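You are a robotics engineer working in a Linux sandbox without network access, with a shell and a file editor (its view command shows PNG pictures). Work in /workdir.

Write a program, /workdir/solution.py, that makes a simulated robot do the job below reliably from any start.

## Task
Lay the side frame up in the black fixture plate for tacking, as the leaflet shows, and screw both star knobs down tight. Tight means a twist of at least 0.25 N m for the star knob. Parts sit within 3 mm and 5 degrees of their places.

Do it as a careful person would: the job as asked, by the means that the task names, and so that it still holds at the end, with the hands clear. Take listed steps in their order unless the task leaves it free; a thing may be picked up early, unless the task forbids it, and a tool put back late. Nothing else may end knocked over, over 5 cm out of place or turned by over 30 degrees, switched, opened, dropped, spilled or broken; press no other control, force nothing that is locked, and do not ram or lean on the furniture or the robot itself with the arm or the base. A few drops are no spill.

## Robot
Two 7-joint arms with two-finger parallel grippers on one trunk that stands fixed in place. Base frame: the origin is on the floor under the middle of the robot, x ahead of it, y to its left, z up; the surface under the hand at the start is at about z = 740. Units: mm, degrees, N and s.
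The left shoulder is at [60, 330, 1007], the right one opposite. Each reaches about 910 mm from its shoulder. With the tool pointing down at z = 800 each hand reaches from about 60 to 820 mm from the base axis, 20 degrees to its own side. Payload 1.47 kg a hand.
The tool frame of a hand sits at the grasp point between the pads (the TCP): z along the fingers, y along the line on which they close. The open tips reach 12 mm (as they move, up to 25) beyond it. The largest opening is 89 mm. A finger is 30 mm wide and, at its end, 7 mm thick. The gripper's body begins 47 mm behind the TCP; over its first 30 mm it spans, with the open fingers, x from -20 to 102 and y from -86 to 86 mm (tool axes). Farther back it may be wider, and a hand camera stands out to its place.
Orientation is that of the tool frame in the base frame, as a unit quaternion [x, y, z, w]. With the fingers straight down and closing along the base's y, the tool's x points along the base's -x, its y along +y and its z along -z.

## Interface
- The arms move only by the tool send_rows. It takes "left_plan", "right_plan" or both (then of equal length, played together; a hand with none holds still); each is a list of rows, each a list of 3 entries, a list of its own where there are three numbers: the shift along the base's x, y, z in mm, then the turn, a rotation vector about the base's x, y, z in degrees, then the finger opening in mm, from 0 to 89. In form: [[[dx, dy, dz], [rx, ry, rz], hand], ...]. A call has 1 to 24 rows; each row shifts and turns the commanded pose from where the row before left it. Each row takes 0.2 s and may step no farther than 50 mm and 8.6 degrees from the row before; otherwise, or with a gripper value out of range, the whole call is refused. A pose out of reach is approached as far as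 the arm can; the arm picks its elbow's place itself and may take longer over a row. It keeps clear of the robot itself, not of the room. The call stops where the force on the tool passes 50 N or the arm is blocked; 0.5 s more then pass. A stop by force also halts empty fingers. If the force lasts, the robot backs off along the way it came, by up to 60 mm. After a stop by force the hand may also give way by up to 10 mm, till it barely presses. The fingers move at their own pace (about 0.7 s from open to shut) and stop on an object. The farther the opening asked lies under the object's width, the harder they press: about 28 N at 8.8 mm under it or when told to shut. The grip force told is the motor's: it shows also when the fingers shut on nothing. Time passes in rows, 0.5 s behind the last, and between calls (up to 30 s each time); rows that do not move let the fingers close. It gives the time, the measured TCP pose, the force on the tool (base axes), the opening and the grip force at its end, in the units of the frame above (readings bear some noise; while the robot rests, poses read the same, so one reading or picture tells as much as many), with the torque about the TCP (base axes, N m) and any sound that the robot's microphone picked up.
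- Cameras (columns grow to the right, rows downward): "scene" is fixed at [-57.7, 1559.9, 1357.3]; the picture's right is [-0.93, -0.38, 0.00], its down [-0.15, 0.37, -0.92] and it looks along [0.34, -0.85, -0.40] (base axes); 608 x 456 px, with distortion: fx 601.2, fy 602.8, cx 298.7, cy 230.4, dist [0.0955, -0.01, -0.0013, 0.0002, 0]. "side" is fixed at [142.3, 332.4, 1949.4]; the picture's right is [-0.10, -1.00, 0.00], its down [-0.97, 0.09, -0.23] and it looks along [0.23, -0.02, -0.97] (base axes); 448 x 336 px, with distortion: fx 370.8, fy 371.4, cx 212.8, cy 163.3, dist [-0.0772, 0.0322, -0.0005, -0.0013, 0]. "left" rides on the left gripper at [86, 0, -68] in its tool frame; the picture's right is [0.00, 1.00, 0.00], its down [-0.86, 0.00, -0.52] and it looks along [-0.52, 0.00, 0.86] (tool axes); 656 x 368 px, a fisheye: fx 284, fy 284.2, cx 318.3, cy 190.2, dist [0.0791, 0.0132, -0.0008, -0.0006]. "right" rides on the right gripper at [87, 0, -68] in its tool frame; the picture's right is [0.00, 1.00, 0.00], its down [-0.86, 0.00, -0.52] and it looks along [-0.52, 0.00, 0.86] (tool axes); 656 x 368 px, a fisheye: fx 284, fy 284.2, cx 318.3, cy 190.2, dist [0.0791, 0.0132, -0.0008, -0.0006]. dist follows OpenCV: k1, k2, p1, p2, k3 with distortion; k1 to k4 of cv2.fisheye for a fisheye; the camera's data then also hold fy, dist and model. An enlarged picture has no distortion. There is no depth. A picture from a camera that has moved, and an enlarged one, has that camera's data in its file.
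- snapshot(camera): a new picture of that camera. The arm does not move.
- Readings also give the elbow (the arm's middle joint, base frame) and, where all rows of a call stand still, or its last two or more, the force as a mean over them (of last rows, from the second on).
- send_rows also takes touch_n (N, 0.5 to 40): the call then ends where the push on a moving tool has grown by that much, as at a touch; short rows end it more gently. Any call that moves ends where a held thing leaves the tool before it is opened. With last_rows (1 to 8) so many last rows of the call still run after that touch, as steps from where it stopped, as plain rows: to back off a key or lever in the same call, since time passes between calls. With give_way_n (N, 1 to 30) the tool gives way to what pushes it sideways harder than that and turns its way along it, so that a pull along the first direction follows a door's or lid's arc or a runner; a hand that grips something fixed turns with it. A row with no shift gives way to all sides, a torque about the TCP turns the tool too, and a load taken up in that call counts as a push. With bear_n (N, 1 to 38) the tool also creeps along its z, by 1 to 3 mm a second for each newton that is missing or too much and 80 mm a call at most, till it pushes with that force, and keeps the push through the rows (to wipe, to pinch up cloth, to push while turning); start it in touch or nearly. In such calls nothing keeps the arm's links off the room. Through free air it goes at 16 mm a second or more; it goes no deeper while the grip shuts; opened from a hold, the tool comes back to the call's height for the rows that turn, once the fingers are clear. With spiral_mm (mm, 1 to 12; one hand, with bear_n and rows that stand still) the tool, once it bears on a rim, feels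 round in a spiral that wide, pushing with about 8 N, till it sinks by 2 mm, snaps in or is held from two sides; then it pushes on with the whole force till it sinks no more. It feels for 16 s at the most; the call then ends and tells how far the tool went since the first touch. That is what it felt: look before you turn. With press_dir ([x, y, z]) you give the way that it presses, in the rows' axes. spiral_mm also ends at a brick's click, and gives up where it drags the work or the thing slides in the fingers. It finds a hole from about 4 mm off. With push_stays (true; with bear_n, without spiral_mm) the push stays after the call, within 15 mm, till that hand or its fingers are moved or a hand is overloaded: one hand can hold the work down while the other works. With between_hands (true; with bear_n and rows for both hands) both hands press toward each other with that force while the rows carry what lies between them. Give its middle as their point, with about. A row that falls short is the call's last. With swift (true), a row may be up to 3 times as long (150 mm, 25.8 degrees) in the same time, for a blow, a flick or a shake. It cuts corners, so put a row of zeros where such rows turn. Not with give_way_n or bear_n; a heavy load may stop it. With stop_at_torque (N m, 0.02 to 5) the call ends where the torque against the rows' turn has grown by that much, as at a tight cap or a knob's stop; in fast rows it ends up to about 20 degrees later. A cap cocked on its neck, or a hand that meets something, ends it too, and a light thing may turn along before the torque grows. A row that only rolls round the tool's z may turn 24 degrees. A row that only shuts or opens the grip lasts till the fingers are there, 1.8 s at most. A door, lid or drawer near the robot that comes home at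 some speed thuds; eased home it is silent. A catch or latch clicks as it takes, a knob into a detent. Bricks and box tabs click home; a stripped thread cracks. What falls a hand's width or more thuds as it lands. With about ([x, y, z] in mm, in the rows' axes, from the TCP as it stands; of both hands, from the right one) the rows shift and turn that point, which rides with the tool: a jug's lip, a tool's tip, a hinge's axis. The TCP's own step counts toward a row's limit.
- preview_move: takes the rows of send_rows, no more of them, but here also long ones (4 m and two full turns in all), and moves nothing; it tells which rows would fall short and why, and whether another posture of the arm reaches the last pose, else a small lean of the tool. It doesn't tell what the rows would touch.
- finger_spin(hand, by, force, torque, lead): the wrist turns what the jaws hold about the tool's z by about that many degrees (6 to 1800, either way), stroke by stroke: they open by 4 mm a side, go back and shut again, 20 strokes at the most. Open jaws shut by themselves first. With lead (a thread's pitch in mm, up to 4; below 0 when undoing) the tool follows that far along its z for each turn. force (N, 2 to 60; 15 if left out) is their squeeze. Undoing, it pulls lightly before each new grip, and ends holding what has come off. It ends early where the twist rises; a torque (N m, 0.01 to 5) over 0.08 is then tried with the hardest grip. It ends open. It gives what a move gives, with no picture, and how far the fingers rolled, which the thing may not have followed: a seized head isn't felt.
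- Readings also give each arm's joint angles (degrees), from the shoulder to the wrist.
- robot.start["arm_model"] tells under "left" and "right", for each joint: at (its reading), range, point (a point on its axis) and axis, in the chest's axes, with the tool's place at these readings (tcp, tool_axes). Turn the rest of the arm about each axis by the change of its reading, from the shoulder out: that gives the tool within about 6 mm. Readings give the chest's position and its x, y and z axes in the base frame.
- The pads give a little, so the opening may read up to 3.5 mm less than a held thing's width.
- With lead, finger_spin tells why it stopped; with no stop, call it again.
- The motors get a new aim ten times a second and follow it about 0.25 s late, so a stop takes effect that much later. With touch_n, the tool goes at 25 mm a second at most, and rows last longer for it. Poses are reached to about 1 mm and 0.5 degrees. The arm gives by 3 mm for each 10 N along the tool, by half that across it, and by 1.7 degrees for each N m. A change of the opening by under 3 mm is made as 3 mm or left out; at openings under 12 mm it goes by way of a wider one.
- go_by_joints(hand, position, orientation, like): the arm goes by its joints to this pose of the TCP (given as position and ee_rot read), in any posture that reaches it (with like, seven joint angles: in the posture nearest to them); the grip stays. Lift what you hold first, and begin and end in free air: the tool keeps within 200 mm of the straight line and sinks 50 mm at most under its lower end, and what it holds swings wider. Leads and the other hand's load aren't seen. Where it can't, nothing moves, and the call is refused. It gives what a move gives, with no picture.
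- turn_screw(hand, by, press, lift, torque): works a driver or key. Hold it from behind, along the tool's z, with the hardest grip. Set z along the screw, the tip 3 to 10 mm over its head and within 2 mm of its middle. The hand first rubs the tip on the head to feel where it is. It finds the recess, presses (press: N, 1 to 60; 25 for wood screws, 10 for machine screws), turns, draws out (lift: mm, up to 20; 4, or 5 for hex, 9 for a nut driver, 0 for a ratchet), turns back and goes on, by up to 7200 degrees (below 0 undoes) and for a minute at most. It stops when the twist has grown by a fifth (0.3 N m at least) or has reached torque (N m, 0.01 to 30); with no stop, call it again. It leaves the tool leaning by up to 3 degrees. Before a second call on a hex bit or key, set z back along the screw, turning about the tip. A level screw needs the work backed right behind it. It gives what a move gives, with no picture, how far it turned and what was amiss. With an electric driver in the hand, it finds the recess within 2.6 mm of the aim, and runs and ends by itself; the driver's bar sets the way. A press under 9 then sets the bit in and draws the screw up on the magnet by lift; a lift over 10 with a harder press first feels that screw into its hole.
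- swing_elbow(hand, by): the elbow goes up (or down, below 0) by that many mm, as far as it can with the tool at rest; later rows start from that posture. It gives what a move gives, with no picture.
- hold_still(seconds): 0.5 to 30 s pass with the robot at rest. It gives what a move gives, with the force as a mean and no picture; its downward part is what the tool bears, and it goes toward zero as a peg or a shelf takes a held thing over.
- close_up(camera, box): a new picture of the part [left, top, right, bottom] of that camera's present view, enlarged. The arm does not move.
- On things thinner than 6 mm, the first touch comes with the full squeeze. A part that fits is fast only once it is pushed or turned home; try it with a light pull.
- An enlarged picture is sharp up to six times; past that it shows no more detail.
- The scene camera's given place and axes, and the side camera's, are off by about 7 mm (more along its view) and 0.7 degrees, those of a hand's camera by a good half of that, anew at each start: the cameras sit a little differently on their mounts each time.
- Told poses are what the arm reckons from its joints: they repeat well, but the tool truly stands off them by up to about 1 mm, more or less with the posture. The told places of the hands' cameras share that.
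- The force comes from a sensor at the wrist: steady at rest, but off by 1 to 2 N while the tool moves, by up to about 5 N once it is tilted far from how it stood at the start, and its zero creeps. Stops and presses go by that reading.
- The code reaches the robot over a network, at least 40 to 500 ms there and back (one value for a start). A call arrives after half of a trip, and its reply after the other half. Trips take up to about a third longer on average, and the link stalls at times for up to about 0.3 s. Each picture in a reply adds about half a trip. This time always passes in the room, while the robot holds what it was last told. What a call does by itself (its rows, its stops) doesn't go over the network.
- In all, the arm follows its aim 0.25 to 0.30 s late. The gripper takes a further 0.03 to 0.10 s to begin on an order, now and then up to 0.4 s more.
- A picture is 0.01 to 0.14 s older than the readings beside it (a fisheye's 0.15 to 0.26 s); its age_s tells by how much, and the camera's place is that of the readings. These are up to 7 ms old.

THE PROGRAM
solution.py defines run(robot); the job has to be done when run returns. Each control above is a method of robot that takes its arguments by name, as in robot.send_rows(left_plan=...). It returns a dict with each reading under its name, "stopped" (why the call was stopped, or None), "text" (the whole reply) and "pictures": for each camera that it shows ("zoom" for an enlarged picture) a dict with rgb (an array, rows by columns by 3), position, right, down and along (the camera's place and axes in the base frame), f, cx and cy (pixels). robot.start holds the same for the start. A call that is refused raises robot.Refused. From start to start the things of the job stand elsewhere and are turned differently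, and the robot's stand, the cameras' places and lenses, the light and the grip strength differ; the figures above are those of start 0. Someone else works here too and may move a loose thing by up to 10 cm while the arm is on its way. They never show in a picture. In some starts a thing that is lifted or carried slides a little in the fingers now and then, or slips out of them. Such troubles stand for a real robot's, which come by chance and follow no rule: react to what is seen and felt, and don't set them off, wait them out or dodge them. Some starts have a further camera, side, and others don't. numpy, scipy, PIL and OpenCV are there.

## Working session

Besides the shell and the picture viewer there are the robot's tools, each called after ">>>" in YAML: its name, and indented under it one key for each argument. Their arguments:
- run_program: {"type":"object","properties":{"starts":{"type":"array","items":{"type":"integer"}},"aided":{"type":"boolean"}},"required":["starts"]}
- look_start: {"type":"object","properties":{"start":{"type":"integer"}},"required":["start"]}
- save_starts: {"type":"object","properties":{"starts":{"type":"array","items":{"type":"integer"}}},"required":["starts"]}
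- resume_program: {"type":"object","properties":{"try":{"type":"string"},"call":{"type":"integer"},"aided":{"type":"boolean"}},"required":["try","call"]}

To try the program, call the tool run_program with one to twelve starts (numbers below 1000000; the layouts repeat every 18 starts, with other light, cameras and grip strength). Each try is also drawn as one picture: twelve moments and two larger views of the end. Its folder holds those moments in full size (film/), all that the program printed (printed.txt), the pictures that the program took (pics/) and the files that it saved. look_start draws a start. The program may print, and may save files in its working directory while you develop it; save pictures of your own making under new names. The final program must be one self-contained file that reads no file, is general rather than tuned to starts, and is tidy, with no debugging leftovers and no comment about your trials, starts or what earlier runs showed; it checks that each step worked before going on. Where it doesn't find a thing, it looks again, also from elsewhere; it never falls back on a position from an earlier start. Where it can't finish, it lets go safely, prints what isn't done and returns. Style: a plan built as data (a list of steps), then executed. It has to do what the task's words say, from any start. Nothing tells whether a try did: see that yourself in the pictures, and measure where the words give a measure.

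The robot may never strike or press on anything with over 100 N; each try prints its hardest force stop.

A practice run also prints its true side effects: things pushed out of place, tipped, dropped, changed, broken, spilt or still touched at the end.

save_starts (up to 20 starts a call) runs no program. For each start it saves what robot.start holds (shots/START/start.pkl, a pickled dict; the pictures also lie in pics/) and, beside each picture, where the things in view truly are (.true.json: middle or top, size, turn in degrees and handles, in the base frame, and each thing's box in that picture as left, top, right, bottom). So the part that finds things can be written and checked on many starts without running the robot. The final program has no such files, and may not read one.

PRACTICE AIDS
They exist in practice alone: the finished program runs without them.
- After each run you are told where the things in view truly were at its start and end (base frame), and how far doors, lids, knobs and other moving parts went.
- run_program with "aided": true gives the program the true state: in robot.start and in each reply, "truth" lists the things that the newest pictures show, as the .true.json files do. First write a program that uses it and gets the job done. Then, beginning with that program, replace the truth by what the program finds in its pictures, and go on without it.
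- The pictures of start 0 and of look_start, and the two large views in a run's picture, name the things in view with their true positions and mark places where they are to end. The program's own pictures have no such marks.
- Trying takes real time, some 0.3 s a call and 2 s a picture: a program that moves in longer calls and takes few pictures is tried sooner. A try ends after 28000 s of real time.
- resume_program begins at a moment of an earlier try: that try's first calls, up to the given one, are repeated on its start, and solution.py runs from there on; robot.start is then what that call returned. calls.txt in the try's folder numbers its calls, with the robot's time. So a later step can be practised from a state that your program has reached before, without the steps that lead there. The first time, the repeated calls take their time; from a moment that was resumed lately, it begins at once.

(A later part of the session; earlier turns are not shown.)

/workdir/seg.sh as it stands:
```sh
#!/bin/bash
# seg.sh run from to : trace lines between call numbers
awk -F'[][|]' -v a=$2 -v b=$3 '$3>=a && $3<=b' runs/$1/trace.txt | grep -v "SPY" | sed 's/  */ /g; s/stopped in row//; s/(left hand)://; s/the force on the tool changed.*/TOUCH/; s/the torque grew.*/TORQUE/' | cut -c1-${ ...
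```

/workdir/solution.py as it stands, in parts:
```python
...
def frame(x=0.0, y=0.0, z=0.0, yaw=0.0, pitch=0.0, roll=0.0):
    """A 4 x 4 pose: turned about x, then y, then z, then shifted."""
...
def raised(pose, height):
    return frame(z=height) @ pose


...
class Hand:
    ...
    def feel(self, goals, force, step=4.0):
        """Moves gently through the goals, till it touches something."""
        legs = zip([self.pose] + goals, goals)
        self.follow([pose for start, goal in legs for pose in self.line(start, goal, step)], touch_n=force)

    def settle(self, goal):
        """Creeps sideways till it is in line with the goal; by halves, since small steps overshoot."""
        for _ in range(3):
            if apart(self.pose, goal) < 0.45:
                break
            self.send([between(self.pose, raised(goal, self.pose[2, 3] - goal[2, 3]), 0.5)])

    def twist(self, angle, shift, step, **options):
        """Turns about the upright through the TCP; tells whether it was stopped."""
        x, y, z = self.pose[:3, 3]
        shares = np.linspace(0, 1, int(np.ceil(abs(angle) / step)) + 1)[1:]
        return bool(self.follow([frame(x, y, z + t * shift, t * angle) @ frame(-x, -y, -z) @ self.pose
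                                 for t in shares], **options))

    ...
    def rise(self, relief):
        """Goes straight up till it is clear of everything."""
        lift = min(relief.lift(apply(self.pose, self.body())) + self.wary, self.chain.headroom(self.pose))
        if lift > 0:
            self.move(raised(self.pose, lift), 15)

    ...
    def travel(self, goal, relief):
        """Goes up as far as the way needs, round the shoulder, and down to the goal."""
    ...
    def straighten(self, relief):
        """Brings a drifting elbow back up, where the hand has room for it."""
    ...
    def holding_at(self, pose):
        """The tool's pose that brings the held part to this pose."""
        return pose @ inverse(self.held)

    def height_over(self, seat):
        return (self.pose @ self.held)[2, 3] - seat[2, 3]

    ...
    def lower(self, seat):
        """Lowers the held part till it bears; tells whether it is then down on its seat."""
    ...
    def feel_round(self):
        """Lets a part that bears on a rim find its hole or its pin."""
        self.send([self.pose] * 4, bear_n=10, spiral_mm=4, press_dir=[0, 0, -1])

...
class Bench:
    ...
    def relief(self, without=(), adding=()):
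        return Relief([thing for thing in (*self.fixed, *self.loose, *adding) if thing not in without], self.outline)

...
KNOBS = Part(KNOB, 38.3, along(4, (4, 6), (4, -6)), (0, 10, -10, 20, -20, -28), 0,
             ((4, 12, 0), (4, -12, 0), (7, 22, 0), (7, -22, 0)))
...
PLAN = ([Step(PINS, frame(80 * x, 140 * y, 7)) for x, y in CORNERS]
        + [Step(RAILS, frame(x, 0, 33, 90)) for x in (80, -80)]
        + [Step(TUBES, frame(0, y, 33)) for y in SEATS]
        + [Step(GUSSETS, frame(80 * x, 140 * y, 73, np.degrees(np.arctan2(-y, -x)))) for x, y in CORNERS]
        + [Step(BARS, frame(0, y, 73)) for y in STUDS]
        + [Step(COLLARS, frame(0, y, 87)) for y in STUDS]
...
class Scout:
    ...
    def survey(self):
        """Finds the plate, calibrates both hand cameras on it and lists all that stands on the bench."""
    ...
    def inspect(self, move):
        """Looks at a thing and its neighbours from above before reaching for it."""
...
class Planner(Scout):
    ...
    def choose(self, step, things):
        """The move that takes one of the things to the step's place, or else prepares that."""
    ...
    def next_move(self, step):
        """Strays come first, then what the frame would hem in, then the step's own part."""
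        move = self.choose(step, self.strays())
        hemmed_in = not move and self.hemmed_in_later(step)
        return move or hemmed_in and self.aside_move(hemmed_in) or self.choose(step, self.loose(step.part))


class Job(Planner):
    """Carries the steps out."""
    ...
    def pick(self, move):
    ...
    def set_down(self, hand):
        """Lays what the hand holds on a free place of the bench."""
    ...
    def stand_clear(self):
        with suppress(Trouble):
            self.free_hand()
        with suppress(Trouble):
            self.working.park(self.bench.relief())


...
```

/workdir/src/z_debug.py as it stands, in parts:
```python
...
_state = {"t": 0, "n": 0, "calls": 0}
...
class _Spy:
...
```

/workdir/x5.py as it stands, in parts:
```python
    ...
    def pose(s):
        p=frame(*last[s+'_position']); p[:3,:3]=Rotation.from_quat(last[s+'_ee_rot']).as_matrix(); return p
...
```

View /workdir/tmp/a.png

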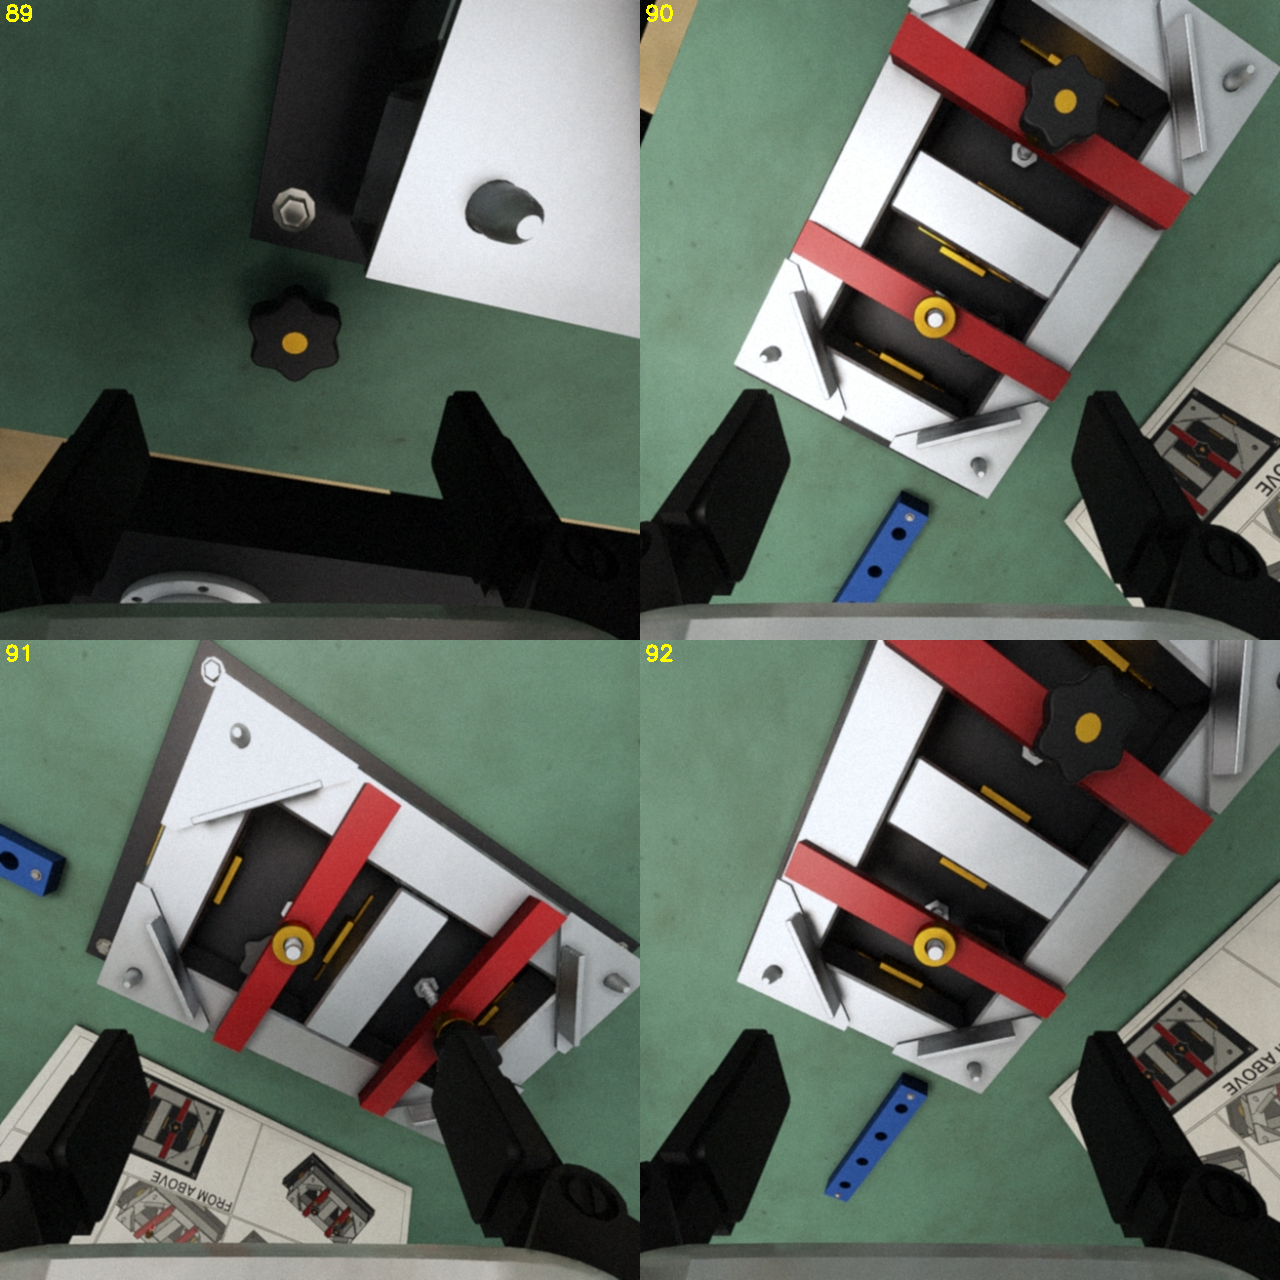

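```bash
cd /workdir && for r in runs/02[0-3]_*; do grep -A3 "LOWER star knob" $r/trace.txt | grep -v "^--" | sed 's/  */ /g; s/\[ /[/g' | awk -v r=$(basename $r) '/LOWER/{printf "\n%s %s %s %s %s | ", r, $7,$8,$9,$5; n=0; next} {n++; if(n<=2){ s=$0; sub(/.* \. /,"",s); sub(/ M .*gap/," gap",s); if(n==2){sub(/ J .* F/," F",s)}; printf "%s | ", s}}'; done | cut -c1-230; echo; sed -n 1,161p src/b_parts.py | grep -n -i "knob\|stud\|THREAD\|collar"
```

```text
020_start36 [0.42 0.03 -0.3 True | l [455.7 363.2 876.2 60. 0.2] J [-43 -8 38 140 7 46 -130] F [1.1, 4.5, -0.7] gap 37.6  | l [455.7 363.2 876.1 59.7 0.2] F [0.5, 0.2, -0.3] gap 52.5  | 
020_start36 [2. -0.27 -1.2 True | l [456.3 240.3 875. 60.7 0.3] J [20 -4 -7 138 -1 46 -106] F [4.2, 3.6, -2.6] gap 39.3  | [1151|572] SHORT [456.4 235.6 875. 59.7 0.2] 12 " [-23.2, -362.9, 1291.0]\nleft joints allow a turn about t
020_start38 [0.6 -0.27 -1.4 True | l [455. 311.5 875.1 59.9 0.3] J [-29 -8 32 140 6 46 -122] F [0.0, -5.4, 1.3] gap 38.1  | l [455. 311.5 875.1 59.8 0.3] F [0.6, 0.1, 0.0] gap 52.4  | 
020_start38 [2.77 -0.45 -1.2 True | l [456. 189.2 874.5 60.3 0.1] J [-33 -3 52 136 4 46 -103] F [1.8, -0.6, -0.7] gap 37.6  | l [455.1 189. 874.6 59.7 0. ] F [0.6, 0.4, -0.1] gap 52.4  | 
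020_start49 [0.73 -0.09 -1.1 True | l [555.5 363.6 875.5 60.2 0.2] J [-146 -14 140 119 12 51 -132] F [0.2, 2.4, -0.9] gap 38.1  | l [555.4 362.1 875.7 60.1 0.2] F [0.0, -0.5, -0.2] gap 52.4  | 
020_start49 [-0.39 0.06 -1. True | l [555.4 239. 874.7 60.2 0.1] J [26 13 -16 117 5 50 -113] F [-2.5, 1.8, 0.6] gap 38.1  | l [555.9 238.2 874.7 60.1 0.1] F [-0.2, -0.3, -0.3] gap 52.4  | 
020_start50 [-0.04 0.39 0.6 True | l [554.4 161.6 876.7 59.8 0.1] J [39 17 -22 113 8 52 -107] F [2.7, -1.1, -0.5] gap 38.7  | l [553.9 161.9 876.4 60.3 0.1] F [0.3, 0.4, 0.2] gap 51.9  | 
020_start50 [0.46 0.31 -0.2 True | l [555.3 37.8 875.9 0.3 0.4] J [-24 61 81 94 -61 81 -115] F [2.1, 1.7, -0.3] gap 37.6  | l [553.8 37.9 875.6 0.3 0.4] F [0.3, 0.4, 0.1] gap 52.4  | 
020_start52 [0.48 0.04 -0.8 True | l [455.6 211.6 876.1 -0. 0.3] J [105 -38 -82 134 -45 60 -130] F [6.6, -4.0, 1.4] gap 37.6  | l [455.4 211.6 875.9 -0.1 0.3] F [-0.3, 0.4, 0.8] gap 52.5  | 
020_start52 [0.99 -1.54 -0.6 True | r [454.8 89.1 876.3 120.1 0.2] J [80 31 -40 98 23 59 92] F [-4.1, -0.6, -0.2] gap 37.6  | r [455.5 89.2 876.5 120.1 0.1] F [-1.6, 0.7, -0.6] gap 52.5  | 
022_start42 [0.02 0. -1.2 True | l [454.9 312.3 875. 60.4 0.3] J [66 -14 -62 140 -16 48 -104] F [-0.4, 2.7, 1.0] gap 37.6  | l [455.4 311.6 874.8 60.4 0.3] F [0.8, 0.0, 0.1] gap 52.4  | 
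022_start42 [0.61 -0.01 -1.3 True | l [455.3 189.1 875.3 60.3 0.4] J [17 -2 2 135 0 47 -100] F [-0.3, 2.4, 0.6] gap 37.6  | l [454.8 187.8 875.1 60.1 0.4] F [0.6, 0.4, 0.2] gap 52.4  | 
022_start55 [0.81 -0.36 -0.3 True | l [455.1 312.8 876.3 60.5 0. ] J [-28 -8 30 140 5 46 -121] F [0.1, -0.6, -0.3] gap 37.5  | l [455.1 312.8 876.3 60.5 0.2] F [-0.2, -0.5, -0.1] gap 52.4  | 
022_start55 [1.17 -0.44 -0.8 True | l [455.8 189.8 874.8 60.5 0.3] J [-19 -2 38 135 2 47 -101] F [-0.9, 2.0, 0.6] gap 41.7  | l [455.5 188.3 874.7 60.5 0.3] F [0.0, -0.4, 0.0] gap 52.1  | 
022_start57 [0.4 0.13 -1.5 True | l [555. 312.6 873.8 60.1 0.2] J [-139 -15 140 119 12 51 -127] F [0.7, 2.3, -1.1] gap 38.1  | l [554.4 311.7 873.7 60.1 0.1] F [-0.3, -0.4, 0.1] gap 52.4  | 
022_start57 [0.23 0.02 -1.3 True | l [555.4 188.9 874.2 59.9 0.4] J [9 15 7 114 -3 51 -102] F [-1.0, 3.2, 0.3] gap 37.6  | l [554.5 187.2 874.4 59.8 0.3] F [0.1, 0.1, 0.3] gap 52.4  | 
022_start62 [0.5 0.55 -0.6 True | l [554.6 263.4 875.3 60.3 0.2] J [-12 12 21 118 -6 50 -108] F [2.7, 1.7, -0.2] gap 37.5  | l [553.6 262.8 875.3 60.3 0.2] F [0.4, 0.3, 0.5] gap 52.4  | 
022_start62 [0.2 0.24 -1.3 True | l [553.7 137.8 875.2 -179.8 0.5] J [172 -73 -96 65 109 -92 -124] F [-1.2, -2.6, 1.5] gap 37.5  | l [554.3 139.7 874.4 -179.7 0.3] F [0.4, 0.2, 0.4] gap 52.4  | 
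023_start41 [0.78 0.51 -1.3 True | l [555.2 212.5 874.9 59.6 0.1] J [10 13 4 116 -1 50 -106] F [1.7, 1.3, -0.1] gap 37.7  | l [554.2 211.3 874.8 60. 0.1] F [-0.4, -0.4, 0.7] gap 52.5  | 
023_start41 [0.32 0.84 -1.5 True | l [554.4 87.2 875.5 59.7 0.1] J [21 21 6 106 -2 54 -93] F [3.3, -3.0, -0.4] gap 37.7  | l [554.4 87.2 875.5 59.6 0.1] F [-0.3, -1.1, 1.1] gap 52.2  | 
023_start45 [0.45 -0.17 -0.7 True | l [504.7 211.9 875.8 59.8 0.4] J [26 5 -12 127 2 48 -107] F [2.3, -2.7, 0.1] gap 37.6  | l [504.2 212.7 876.1 59.7 0.1] F [0.2, -0.4, 1.0] gap 52.5  | 
023_start45 [0.14 0.92 0.2 True | l [504.9 89. 876.7 60. 0.1] J [-116 -16 143 116 12 51 -100] F [0.1, -0.2, 2.8] gap 38.0  | l [504.1 89.2 876.3 59.6 0.2] F [0.2, -0.6, 1.2] gap 52.5  | 
023_start46 [0.17 -0.18 -1.1 True | l [455.7 263.1 875.4 60.1 0.1] J [18 -5 -8 139 -1 46 -110] F [-0.6, 0.1, -0.5] gap 37.6  | l [455.8 263.1 875.4 60.1 0.1] F [-0.4, 0.4, 0.1] gap 52.4  | 
023_start46 [1.1 -0.66 -0.9 True | l [456. 139.2 874.6 60.3 0.3] J [-89 -3 114 132 4 47 -97] F [-0.4, -1.0, 0.1] gap 37.6  | l [456.1 139.2 873.7 60.3 0.4] F [-0.6, 0.0, 0.1] gap 52.4  | 
023_start47 [-0.72 0.2 -1.5 True | l [454.8 211.6 874.3 59.9 0.3] J [37 -3 -20 137 -1 46 -102] F [-1.1, 3.3, 1.1] gap 37.6  | l [455.2 210.6 874.2 59.7 0.4] F [0.7, 0.0, 0.3] gap 52.4  | 
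023_start47 [-0.06 0.15 -1.1 True | l [455.4 88.6 874.9 59.8 0.2] J [-103 -8 134 126 8 48 -95] F [-1.3, 1.4, 0.1] gap 37.6  | l [455.3 87.3 874.4 59.8 0.2] F [0.5, -0.2, 0.1] gap 52.4  | 

125:STUDS = (62, -62)
134:    + [drum(radius, 25, top, 0, y) for y in STUDS for radius, top in ((10, 34), (5, 109))],
157:COLLAR = Shape("collar", "yellow", 12, [disc(12.2)],
160:KNOB = Shape("star knob", "yellow", 24, [disc(5)], [rim(disc(5), 24), rim(STAR, 23, -1), rim(STAR, 11, 1)],
```

```bash
cd /workdir; cat src/d_kin.py
```

```text
# ---------------------------------------------------------------- arms

class Chain:
    """An arm's kinematics, solved with the elbow straight up."""
    WRIST = np.array([0, 0, -247.0])
    NEAREST, FARTHEST = 212.0, 722.0

    def __init__(self, start, side):
        model = start["arm_model"][side]
        chest = frame(*start["chest position"])
        self.at = np.array(model["at"])
        self.points = apply(chest, model["point"])
        self.axes = np.array(model["axis"]) / np.linalg.norm(model["axis"], axis=1)[:, None]
        self.limits = np.array(model["range"]) + [[10, -10], [5, -5], [10, -10], [33, -9],
                                                  [60, -60], [105, -50], [17, -17]]
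        self.tool = frame(*apply(chest, model["tcp"]))
        self.tool[:3, :3] = Rotation.from_matrix(np.transpose(model["tool_axes"])).as_matrix()
        self.shoulder = self.points[0]
        self.sense = 1 if side == "left" else -1

    def forward(self, joints):
        """The tool's pose and the Jacobian (mm and radians)."""
        turns = Rotation.from_rotvec(self.axes * (joints - self.at)[:, None], degrees=True).as_matrix()
        rot, shift, axes, points = np.eye(3), np.zeros(3), [], []
        for turn, axis, point in zip(turns, self.axes, self.points):
            axes.append(rot @ axis)
            points.append(rot @ point + shift)
            rot = rot @ turn
            shift = points[-1] - rot @ point
        pose = frame(*(rot @ self.tool[:3, 3] + shift))
        pose[:3, :3] = rot @ self.tool[:3, :3]
        return pose, np.c_[np.cross(axes, pose[:3, 3] - points), axes].T

    def polar(self, point):
        """Bearing and level distance from the shoulder."""
        x, y = point[:2] - self.shoulder[:2]
        return np.degrees(np.arctan2(y, x)), np.hypot(x, y)

    def around(self, bearing, radius):
        return self.shoulder[:2] + radius * frame(yaw=bearing)[:2, 0]

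    def roll_for(self, pose):
        """About the last joint's angle at this pose."""
        return wrap(self.sense * (heading(pose) - self.polar(apply(pose, self.WRIST))[0]) - 180)

    def headroom(self, pose):
        """How far the tool can rise from this pose; below 0 if the pose is out of reach."""
        wrist = apply(pose, self.WRIST)
        radius = self.polar(wrist)[1]
        if not self.NEAREST <= radius <= self.FARTHEST:
            return -1
        height, span = wrist[2] - self.shoulder[2], np.sqrt(self.FARTHEST ** 2 - radius ** 2)
        return span - height if height > -span else -1

    def solve(self, pose):
        """Joint angles that reach the pose well within their ranges, or None."""
        if self.headroom(pose) < 0:
            return None
        joints = np.array([-self.sense * self.polar(apply(pose, self.WRIST))[0], 0, 0, 110, 0, 60, self.roll_for(pose)])
        free = [0, 1, 3, 4, 5, 6]
        scale = np.array([1, 1, 1, 300, 300, 300.0])
        for _ in range(25):
            now, jacobian = self.forward(joints)
            error = np.r_[pose[:3, 3] - now[:3, 3], np.radians(turn_of(pose @ inverse(now)))] * scale
            if np.linalg.norm(error) < 0.5:
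                within = (joints >= self.limits[:, 0]) & (joints <= self.limits[:, 1])
                return joints if within.all() else None
            jacobian = jacobian[:, free] * scale[:, None]
            step = np.degrees(np.linalg.solve(jacobian.T @ jacobian + 50 * np.eye(6), jacobian.T @ error))
            joints[free] += step * min(1, 25 / max(np.abs(step).max(), 1e-9))
        return None

    def arc(self, start, goal, roll, pull, step):
        """Poses that take the wrist round the shoulder, turning the way the last joint allows."""
        ends = np.array([self.polar(apply(pose, self.WRIST)) for pose in (start, goal)])
        swing, stretch = ends[1] - ends[0]
        expected = swing + self.sense * (self.roll_for(goal) - roll)
        yaw = expected + wrap(heading(goal) - heading(start) - expected)
        tip = turn_of(inverse(frame(yaw=yaw) @ start) @ goal)
        length = np.linalg.norm([np.radians(swing) * ends[:, 1].max(), abs(stretch) + np.pi * abs(pull),
                                 goal[2, 3] - start[2, 3], 4 * np.linalg.norm(tip), 5.9 * yaw])
        poses = []
        for t in np.linspace(0, 1, int(length / step) + 2):
            pose = frame(yaw=yaw * t) @ start @ nudge(np.r_[0, 0, 0, tip * t])
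            wrist = self.around(*ends[0] + [swing * t, stretch * t - pull * np.sin(np.pi * t)])
            pose[:2, 3] += wrist - apply(pose, self.WRIST)[:2]
            pose[2, 3] = start[2, 3] + (goal[2, 3] - start[2, 3]) * t
            poses.append(pose)
        return poses
```

```bash
cd /workdir && cat build.sh && cp -r src tmp/src_v5 && sed -i 's/^DROP = .*/DROP = 0/; s/^DROP2 = .*/DROP2 = 0/' src/z_debug.py && ./build.sh && cat >> solution.py <<'EOF'

def _exp(robot):
    job = Job(robot); job.survey()
    step = [s for s in PLAN if s.part is KNOBS][0]
    move = job.next_move(step); job.inspect(move); move = job.choose(step, [move.thing])
    hand = move.hand; job.pick(move); hand.rise(job.bench.relief())
    hand.travel(hand.holding_at(raised(move.seat, 60)), job.bench.relief()); hand.straighten(job.bench.relief())
    def off(): return np.round((hand.pose @ hand.held)[:3, 3] - move.seat[:3, 3], 1)
    for dx, dy, spiral in [(0, 0, 0), (1.5, 0, 0), (-1.5, 0, 0), (0, 1.5, 0), (0, -1.5, 0), (2.5, 0, 0), (-2.5, 0, 0), (0, 2.5, 0), (0, -2.5, 0), (3.5, 0, 0), (-3.5, 0, 0), (0, 3.5, 0), (0, -3.5, 0),
                           (3.5, 0, 1), (-3.5, 0, 1), (0, 3.5, 1), (0, -3.5, 1), (0, 0, 1)]:
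        seat = frame(dx, dy) @ move.seat
        over = hand.holding_at(raised(seat, 10)); hand.move(over); hand.settle(over); o0 = off()
        hand.lower(seat); o1 = off(); o2 = txt = ""
        if spiral:
            hand.feel_round(); o2 = off(); txt = _state["text"][:200].replace("\n", " ")
        hand.twist(-240, -0.83, 20, stop_at_torque=0.4); o3 = off(); f = hand.force
        z = hand.pose[2, 3]; hand.feel([raised(hand.pose, 6)], 4, 1.5); rise = hand.pose[2, 3] - z
        print((dx, dy), "over", o0, "touch", o1, "spiral", o2, "turned", o3, round(f, 1), "rise", round(rise, 1), txt)
        hand.twist(270, 1.5, 20)
        hand.feel([raised(hand.pose, 10)], 6, 2)
        if hand.height_over(seat) < 6:
            print("stuck"); break
    job.set_down(hand); job.stand_clear()
def run(robot):
    try: _exp(_Spy(robot))
    except Exception: print("CRASH", _tb.format_exc()[-600:])
EOF
```

```text
#!/bin/bash
# build.sh [final] : concatenates src/ into solution.py
cd /workdir
if [ "$1" = final ]; then cat src/[a-y]_*.py > solution.py; else cat src/[a-z]_*.py > solution.py; fi
mkdir -p tmp/b && cd tmp/b && python3 -c "import runpy; runpy.run_path('/workdir/solution.py')" && wc -l /workdir/solution.py
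1969 /workdir/solution.py
```

>>> run_program:
  starts: [45,41]
  aided: true

```text
start 45: the program ran to its end; ended at 569 s after 250 calls; force stops 0; side effects: none; picture: runs/024_start45/film.png
truly, at the start (base frame, mm): locating pin middle [685.0, -74.0, 782.0], turned -112.0 degrees; corner gusset middle [324.0, 416.0, 751.0], turned 110.0 degrees; locating pin middle [655.0, -262.0, 782.0], turned 173.0 degrees; corner gusset middle [452.0, 417.0, 751.0], turned 25.0 degrees; locating pin middle [665.0, 48.0, 782.0], turned -159.0 degrees; corner gusset middle [595.0, 411.0, 751.0], turned 105.0 degrees; locating pin middle [660.0, -153.0, 782.0], turned -48.0 degrees; corner gusset middle [321.0, 198.0, 751.0], turned -33.0 degrees; short cross tube middle [358.0, -52.0, 760.0], turned 103.0 degrees; short cross tube middle [339.0, -179.0, 760.0], turned -23.0 degrees; short cross tube middle [346.0, -320.0, 760.0], turned -149.0 degrees; drilled rail middle [420.0, 534.0, 760.0], turned -5.0 degrees; clamp bar middle [444.0, -140.0, 747.0], turned -82.0 degrees; thrust collar middle [261.0, 312.0, 746.0], turned -172.0 degrees; drilled rail middle [607.0, 665.0, 760.0], turned 178.0 degrees; clamp bar middle [520.0, -208.0, 747.0], turned -84.0 degrees
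truly, at the end (base frame, mm): locating pin middle [685.0, -74.0, 782.0], turned -112.0 degrees; corner gusset middle [324.0, 416.0, 751.0], turned 110.0 degrees; locating pin middle [655.0, -262.0, 782.0], turned 173.0 degrees; corner gusset middle [452.0, 417.0, 751.0], turned 25.0 degrees; locating pin middle [665.0, 48.0, 782.0], turned -159.0 degrees; corner gusset middle [595.0, 411.0, 751.0], turned 105.0 degrees; locating pin middle [660.0, -153.0, 782.0], turned -48.0 degrees; corner gusset middle [321.0, 198.0, 751.0], turned -33.0 degrees; short cross tube middle [358.0, -52.0, 760.0], turned 103.0 degrees; short cross tube middle [339.0, -179.0, 760.0], turned -23.0 degrees; short cross tube middle [346.0, -320.0, 760.0], turned -149.0 degrees; drilled rail middle [420.0, 534.0, 760.0], turned -5.0 degrees; clamp bar middle [444.0, -140.0, 747.0], turned -82.0 degrees; thrust collar middle [261.0, 312.0, 746.0], turned -172.0 degrees; drilled rail middle [607.0, 665.0, 760.0], turned 178.0 degrees; clamp bar middle [520.0, -208.0, 747.0], turned -84.0 degrees
1.5] 5.8 rise 0.0 
(0, -1.5) over [ 0.  -1.5  9.4] touch [0.3 0.1 2.6] spiral  turned [ 0.1 -0.9  1.6] 0.4 rise 0.0 
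(2.5, 0) over [ 2.4  0.  10.2] touch [ 3.7 -0.2  3.5] spiral  turned [ 5.3 -2.5  3.1] 14.9 rise 2.7 
(-2.5, 0) over [-2.3  0.1 10.8] touch [0.  0.3 2.8] spiral  turned [ 0.  -1.4  1.6] 11.4 rise 0.0 
(0, 2.5) over [-0.3  2.7 10.4] touch [-0.3  1.   2.8] spiral  turned [-0.2 -1.8  1.8] 16.2 rise 0.0 
(0, -2.5) over [-0.5 -2.5 10.1] touch [ 0.5 -2.5  3.7] spiral  turned [-0.5 -1.9  2.6] 16.7 rise 0.0 
(3.5, 0) over [ 3.4  0.1 10.4] touch [ 4.4 -0.3  4. ] spiral  turned [-0.2 -1.9  2.4] 9.2 rise 0.0 
(-3.5, 0) over [-3.7  0.3 10.2] touch [-2.8 -0.3  3.9] spiral  turned [-0.3 -1.8  1.8] 10.3 rise 0.0 
(0, 3.5) over [-0.4  3.5  9.5] touch [-0.3  1.1  4.6] spiral  turned [-0.6 -1.9  3.4] 10.7 rise 0.0 
(0, -3.5) over [ 0.1 -2.9  9.9] touch [ 0.9 -3.5  5.5] spiral  turned [-0.6 -2.   4.3] 1.6 rise 0.0 
(3.5, 0) over [ 3.1 -0.   9.6] touch [ 4.4 -0.4  5.2] spiral [-1.   1.7  2.7] turned [-1.1 -2.9  1.8] 8.6 rise 0.0 t: 408.9 left_position: [503.3, 215.0, 879.6] left_ee_rot: [0.503, 0.864, -0.006, 0.003] left_wrist_force: [-0.3, -0.2, 0.3] left_mean force: [-1.08, 0.14, 7.84] left_moment: [-0.02, -0.04, 0.02] left
(-3.5, 0) over [-3.3  0.6  9.7] touch [-2.3 -0.4  3.7] spiral [-0.6  1.7  2.1] turned [-0.8 -2.3  1.2] 10.7 rise 0.0 t: 442.9 left_position: [503.6, 215.0, 879.0] left_ee_rot: [0.513, 0.858, -0.004, 0.004] left_wrist_force: [-5.5, 6.5, 10.9] left_mean force: [0.18, -0.32, 7.93] left_moment: [0.06, 0.11, -0.03] left_
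(0, 3.5) over [0.2 3.6 9.2] touch [1.2 3.5 3. ] spiral [-0.8  1.9  1.8] turned [-1.  -2.2  0.9] 8.7 rise 0.0 t: 466.8 left_position: [503.3, 214.9, 878.7] left_ee_rot: [0.498, 0.867, 0.001, 0.004] left_wrist_force: [-0.3, 0.0, 1.5] left_mean force: [-0.03, -0.79, 8.59] left_moment: [-0.03, -0.02, 0.03] left_
(0, -3.5) over [ 0.2 -3.6  9.6] touch [ 1.2 -3.6  2.6] spiral [-0.5  1.8  1.5] turned [-0.8 -2.5  0.2] 19.4 rise 0.0 t: 498.3 left_position: [503.5, 214.9, 878.4] left_ee_rot: [0.51, 0.86, 0.0, 0.006] left_wrist_force: [-3.6, -10.2, 8.6] left_mean force: [0.19, -0.2, 7.99] left_moment: [-0.04, -0.15, -0.07] left_ope
(0, 0) over [ 0.4 -0.1 11.1] touch [ 0.9 -0.2  2.1] spiral [-0.9  1.7  1.3] turned [-0.5 -2.5  0.3] 9.8 rise 0.0 t: 530.1 left_position: [503.1, 215.2, 878.2] left_ee_rot: [0.503, 0.864, -0.005, 0.01] left_wrist_force: [7.8, 11.0, 7.1] left_mean force: [0.01, 0.23, 8.13] left_moment: [0.08, 0.2, 0.04] left_openi

start 41: the program ran to its end; ended at 370 s after 174 calls; force stops 1, the hardest at 50 N; side effects: none; picture: runs/024_start41/film.png
truly, at the start (base frame, mm): locating pin middle [687.0, 105.0, 782.0], turned 22.0 degrees; corner gusset middle [389.0, 350.0, 751.0], turned 10.0 degrees; locating pin middle [383.0, 55.0, 782.0], turned -106.0 degrees; corner gusset middle [508.0, 400.0, 751.0], turned -109.0 degrees; locating pin middle [403.0, -255.0, 782.0], turned -71.0 degrees; corner gusset middle [620.0, 420.0, 751.0], turned -88.0 degrees; locating pin middle [506.0, -146.0, 782.0], turned 171.0 degrees; corner gusset middle [374.0, 136.0, 751.0], turned 169.0 degrees; short cross tube middle [428.0, -384.0, 760.0], turned -119.0 degrees; short cross tube middle [399.0, -97.0, 760.0], turned -4.0 degrees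; short cross tube middle [741.0, -332.0, 760.0], turned -177.0 degrees; drilled rail middle [470.0, 508.0, 760.0], turned -3.0 degrees; clamp bar middle [325.0, -245.0, 747.0], turned -93.0 degrees; thrust collar middle [311.0, 301.0, 746.0], turned 113.0 degrees; drilled rail middle [492.0, 600.0, 760.0], turned 178.0 degrees; clamp bar middle [571.0, -220.0, 747.0], turned -91.0 degrees
truly, at the end (base frame, mm): locating pin middle [687.0, 105.0, 782.0], turned 22.0 degrees; corner gusset middle [389.0, 350.0, 751.0], turned 10.0 degrees; locating pin middle [383.0, 55.0, 782.0], turned -106.0 degrees; corner gusset middle [508.0, 400.0, 751.0], turned -109.0 degrees; locating pin middle [403.0, -255.0, 782.0], turned -71.0 degrees; corner gusset middle [620.0, 420.0, 751.0], turned -88.0 degrees; locating pin middle [506.0, -146.0, 782.0], turned 171.0 degrees; corner gusset middle [374.0, 136.0, 751.0], turned 169.0 degrees; short cross tube middle [428.0, -384.0, 760.0], turned -119.0 degrees; short cross tube middle [399.0, -97.0, 760.0], turned -4.0 degrees; short cross tube middle [741.0, -332.0, 760.0], turned -177.0 degrees; drilled rail middle [470.0, 508.0, 760.0], turned -3.0 degrees; clamp bar middle [325.0, -245.0, 747.0], turned -93.0 degrees; thrust collar middle [311.0, 301.0, 746.0], turned 113.0 degrees; drilled rail middle [492.0, 600.0, 760.0], turned 178.0 degrees; clamp bar middle [571.0, -220.0, 747.0], turned -91.0 degrees
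(0, 0) over [ 0.  -0.3  9.4] touch [ 1.1 -0.5 -1.2] spiral  turned [ 1.2  0.7 -2.1] 2.8 rise 0.0 
(1.5, 0) over [ 1.4  0.2 10.2] touch [ 0.8 -0.4 -1.1] spiral  turned [ 1.   0.8 -2.1] 2.3 rise 0.0 
(-1.5, 0) over [-1.8 -0.3 10.2] touch [ 0.9 -0.2 -0.6] spiral  turned [ 1.2  0.5 -1.6] 4.0 rise 0.0 
(0, 1.5) over [-0.2  1.5  9.3] touch [0.5 1.1 0.4] spiral  turned [ 0.5 -0.  -0.8] 4.5 rise 0.0 
(0, -1.5) over [-0.1 -1.2 10.1] touch [ 1.  -0.   0.1] spiral  turned [ 0.8  0.5 -0.7] 3.6 rise 0.0 
(2.5, 0) over [ 2.   0.1 10. ] touch [ 0.9 -0.5  1. ] spiral  turned [ 1.   0.6 -0.1] 7.3 rise 0.0 
(-2.5, 0) over [-2.8 -0.6  9.9] touch [-2.1 -0.8  1.8] spiral  turned [1.4 1.3 0.9] 8.4 rise 0.0 
(0, 2.5) over [0.2 2.7 9.7] touch [0.8 2.8 2.5] spiral  turned [1.  0.8 0.2] 7.7 rise 0.0 
(0, -2.5) over [ 0.  -2.7 10.3] touch [-0.3 -2.6  1. ] spiral  turned [ 1.2  1.2 -0.1] 5.7 rise 0.0 
(3.5, 0) over [ 3.7 -0.2  9.3] touch [ 3.6 -0.2  1.5] spiral  turned [ 3.5 -0.6  1.5] 3.5 rise 5.3 
(-3.5, 0) over [-3.4 -0.6  9.3] touch [-3.3 -0.2  1.6] spiral  turned [-3.2 -0.4  1.7] 2.6 rise 4.7 
(0, 3.5) over [ 0.1  3.7 10.7] touch [0.2 3.9 1.5] spiral  turned [1.1 1.2 0.2] 6.4 rise 0.0 
(0, -3.5) over [ 0.3 -3.5  9.9] touch [ 0.5 -3.4  2.7] spiral  turned [ 0.8 -4.5 -1.4] 7.8 rise 1.8 
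(3.5, 0) over [ 3.1 -0.2  9.9] touch [ 3.8 -0.2 -3.3] spiral [-2.2  4.3 -8.4] turned [-1.9 -4.2 -9.4] 10.1 rise 0.0 t: 332.7 left_position: [552.1, 215.9, 867.8] left_ee_rot: [0.502, 0.865, -0.008, -0.002] left_wrist_force: [-5.3, 2.1, 3.3] left_mean force: [-1.74, -0.88, 7.58] left_moment: [0.0, 0.29, -0.01] left_
stuck
```

```bash
cd /workdir && head -c 900 runs/024_start45/printed.txt; echo; grep MOVE runs/024_start45/trace.txt runs/024_start41/trace.txt | cut -c1-200; ./seg.sh 024_start41 148 174 190 | grep -v VIEW; ls runs/024_start41/film
```

```text
(0, 0) over [0.2 0.3 9.8] touch [ 0.6 -0.3  0.9] spiral  turned [ 0.5 -0.5 -0.2] 3.7 rise 0.0 
(1.5, 0) over [1.3 0.3 9.7] touch [ 0.  -0.1  2.2] spiral  turned [ 0.4 -0.6  1. ] 4.2 rise 0.0 
(-1.5, 0) over [-1.6  0.  10.6] touch [ 0.1 -0.2  2.4] spiral  turned [ 0.2 -0.8  1.4] 9.4 rise 0.0 
(0, 1.5) over [ 0.1  0.3 10. ] touch [0.  0.5 2.6] spiral  turned [-0.1 -1.1  1.5] 5.8 rise 0.0 
(0, -1.5) over [ 0.  -1.5  9.4] touch [0.3 0.1 2.6] spiral  turned [ 0.1 -0.9  1.6] 0.4 rise 0.0 
(2.5, 0) over [ 2.4  0.  10.2] touch [ 3.7 -0.2  3.5] spiral  turned [ 5.3 -2.5  3.1] 14.9 rise 2.7 
(-2.5, 0) over [-2.3  0.1 10.8] touch [0.  0.3 2.8] spiral  turned [ 0.  -1.4  1.6] 11.4 rise 0.0 
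(0, 2.5) over [-0.3  2.7 10.4] touch [-0.3  1.   2.8] spiral  turned [-0.2 -1.8  1.8] 16.2 rise 0.0 
(0, -2.5) over [-0.5 -2.5 10.1] touch [ 0.5 -2.5  3.7] spiral  turned [-0.5 -1.9  2.6] 16.7 rise 0.0 
(3.5, 0) 
runs/024_start45/trace.txt:[163|83] MOVE star knob left direct 0.6 pick [ 351.2  315.   768.1 -167.3    0. ] 49.3 put [504.6 212.5 877.1 -60.    0. ] 49.3
runs/024_start41/trace.txt:[107|50] MOVE star knob left direct 0.4 pick [354.8 237.  768.1 170.2   0. ] 49.3 put [554.  211.4 877.1 -60.1   0. ] 49.3
[294|148] . l [554.3 215.1 877.7 -59.7 0.1] J [ 19 13 -6 116 2 51 132] F [0.1, -0.5, 0.1] M [0.07, -0.01, 0.01] gap 37.7  8  TOUCH
[294|148] LOWER star knob True off [-0.2 0.38 1.5 -0.06 0.1 0.3 ]
[297|149] . l [555.2 212.8 876.4 60.1 0.3] J [ -5 14 19 116 -5 51 -103] F [4.6, -4.0, -1.8] M [0.07, -0.03, 0.06] gap 37.7 
[298|150] . l [555.3 212.7 876.4 60.1 0.3] J [ -4 14 19 116 -5 51 -103] F [1.2, -2.5, 0.0] M [0.06, -0.04, -0.02] gap 37.7  3  TOUCH
[302|151] . l [554.6 212.1 878.8 -29.8 0.8] J [ 22 13 -10 116 4 51 161] F [3.8, -5.4, -1.0] M [-0.08, -0.13, 0.0] gap 37.7 
[304|152] . l [553.9 214.8 888.6 -29.5 0.3] J [ 22 12 -10 115 3 53 161] F [-0.4, -0.5, -0.1] M [0.07, -0.04, 0.0] gap 37.7 
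[305|153] . l [553.6 207.5 886.2 -60.1 0.1] J [ 20 13 -7 115 2 52 133] F [-0.2, -0.2, -0.3] M [0.03, -0.02, 0.0] gap 37.7 
[306|154] . l [554.4 207.7 886.1 -60.1 0.1] J [ 20 13 -7 115 2 52 133] F [0.1, -0.5, -0.4] M [0.07, 0.01, 0.01] gap 37.7 
[308|155] . l [554.3 207.8 878.9 -60.1 0.1] J [ 20 13 -7 116 2 51 133] F [0.0, -0.4, -0.1] M [0.06, 0.02, 0.01] gap 37.7  7  TOUCH
[309|156] . l [554.5 207.7 878.9 -60. 0.3] J [ 20 13 -7 116 2 51 133] F [-6.0, 1.3, 12.1] M [0.16, 0.2, 0.05] gap 37.7 
[309|156] SHORT [554.3 207.8 872.2 -60.1 0.1] 4 "elbow: [-45.9, -395.0, 1278.0]\nleft joints allow a turn about the tool's z of: [350.0, -40.0]\nchest position: [-0.4, 0.1, 1006.8]\nchest ax
[309|156] LOWER star knob True off [0.19 0.45 2.7 0.14 0.21 0.05]
[312|157] . l [554.8 206.9 874.8 59.5 0.1] J [ -5 14 20 116 -6 51 -102] F [-1.4, 0.1, 7.7] M [0.2, -0.05, 0.01] gap 38.1 
[314|158] . l [553.7 207.5 876.6 59.7 0.1] J [ -5 14 20 116 -6 51 -102] F [-0.2, -0.1, -0.3] M [0.02, -0.02, 0.0] gap 38.1 
[317|159] . l [554.1 206.9 878.1 -30.4 0.4] J [ 23 13 -9 116 2 51 162] F [-0.7, -0.2, -0.2] M [0.04, -0.09, 0.0] gap 38.1 
[319|160] . l [554.3 207.7 888.9 -30.4 0.3] J [ 23 12 -9 115 2 52 162] F [0.1, -0.1, -0.2] M [0.01, 0.02, 0.0] gap 38.1 
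[321|161] . l [557.2 211. 886.1 -60. 0.3] J [ 20 13 -6 114 2 53 132] F [-0.6, -0.4, -0.7] M [0.05, -0.08, 0.0] gap 38.1 
[323|162] . l [557.9 211. 872.9 -59.8 0.3] J [ 20 14 -6 115 2 51 132] F [-1.7, 0.3, 3.8] M [-0.02, 0.0, 0.0] gap 38.1 
[323|162] LOWER star knob True off [ 0.3 0.19 -3.3 -0.02 0.26 0.21]
[333|163] . l [552.1 215.9 867.8 -60.3 0.9] J [ 19 14 -6 117 3 50 130] F [-5.3, 2.1, 3.3] M [0.0, 0.29, -0.01] gap 37.4  4  the force on the tool passed its limit at 50 N (the readings
[336|164] . l [552. 207.3 866.8 59.2 0.3] J [ -6 15 21 117 -7 49 -102] F [-4.7, -8.9, 0.4] M [-0.06, -0.26, 0.04] gap 37.4 
[336|164] SHORT [552.1 215.9 867. 59.7 0.9] 12 "ow a turn about the tool's z of: [110.0, -290.0]\nchest position: [-0.2, -0.1, 1006.8]\nchest axes: [[1.0, 0.0, 0.0001], [0.0, 1.0, 0.0002], [
[337|165] . l [552. 207.3 866.8 59. 0.3] J [ -6 15 21 117 -7 49 -102] F [-0.4, -0.6, 0.5] M [0.08, -0.13, 0.01] gap 37.4  4  TOUCH
[340|166] . l [551. 213.5 867.9 -30.5 0.6] J [ 23 14 -10 117 3 50 160] F [-5.5, 8.2, 3.2] M [0.13, 0.01, 0.01] gap 37.4 
[340|166] SHORT [552. 207.3 868.3 -31. 0.3] 14 "turn about the tool's z of: [360.0, -20.0]\nchest position: [-0.3, 0.3, 1006.8]\nchest axes: [[1.0, 0.0001, 0.0002], [-0.0001, 1.0, -0.0002], 
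[342|167] . l [551.7 207.5 877.8 -31. 0.3] J [ 24 13 -10 116 3 51 161] F [-0.5, -0.4, -0.6] M [0.06, -0.06, 0.0] gap 37.4 
[342|167] SHORT [551. 213.5 877.9 -30.5 0.6] 6 "\nleft joints allow a turn about the tool's z of: [360.0, -20.0]\nchest position: [-0.1, 0.1, 1006.8]\nchest axes: [[1.0, 0.0, 0.0], [0.0, 1.0
[343|168] . l [551.6 213.9 879.1 -30.5 0.6] J [ 23 13 -10 116 3 52 161] F [-0.2, -0.5, -0.4] M [0.07, -0.02, 0.0] gap 37.4 
[344|169] . l [551.5 213.5 891.3 -30.5 0.6] J [ 23 12 -10 115 3 54 161] F [-0.3, -0.3, -0.8] M [0.05, -0.03, 0.0] gap 37.4 
[351|170] . l [ 429.3 229.6 806.4 -148.3 0.5] J [ 19 1 -4 147 -1 32 48] F [-0.3, -0.8, -0.3] M [0.13, -0.04, 0.0] gap 37.4 
[356|171] . l [376.6 231.5 782.3 94. 0.2] J [ 24 -3 -7 157 -1 26 -68] F [-0.1, -0.4, -0.6] M [0.06, 0.0, 0.0] gap 37.4 
[360|172] . l [375.4 224.8 802.2 29.9 0.2] J [ 27 -7 -9 157 -2 30 -130] F [-0.2, -0.4, -0.1] M [0.06, -0.02, 0.0] gap 37.4 
[363|173] . l [376.1 224.6 764.4 30. 0.2] J [ 27 1 -9 157 0 22 -132] F [-0.5, -0.5, -0.3] M [0.08, -0.07, 0.0] gap 37.4  16  TOUCH
[364|174] . l [375.3 224.2 764.3 30. 0.2] J [ 28 1 -9 157 0 22 -132] F [-0.3, -0.8, -0.1] M [0.12, -0.04, 0.0] gap 48.8 
00_0s.png
01_20s.png
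02_45s.png
03_66s.png
04_98s.png
05_123s.png
06_148s.png
07_185s.png
08_222s.png
09_262s.png
10_333s.png
11_370s.png
```

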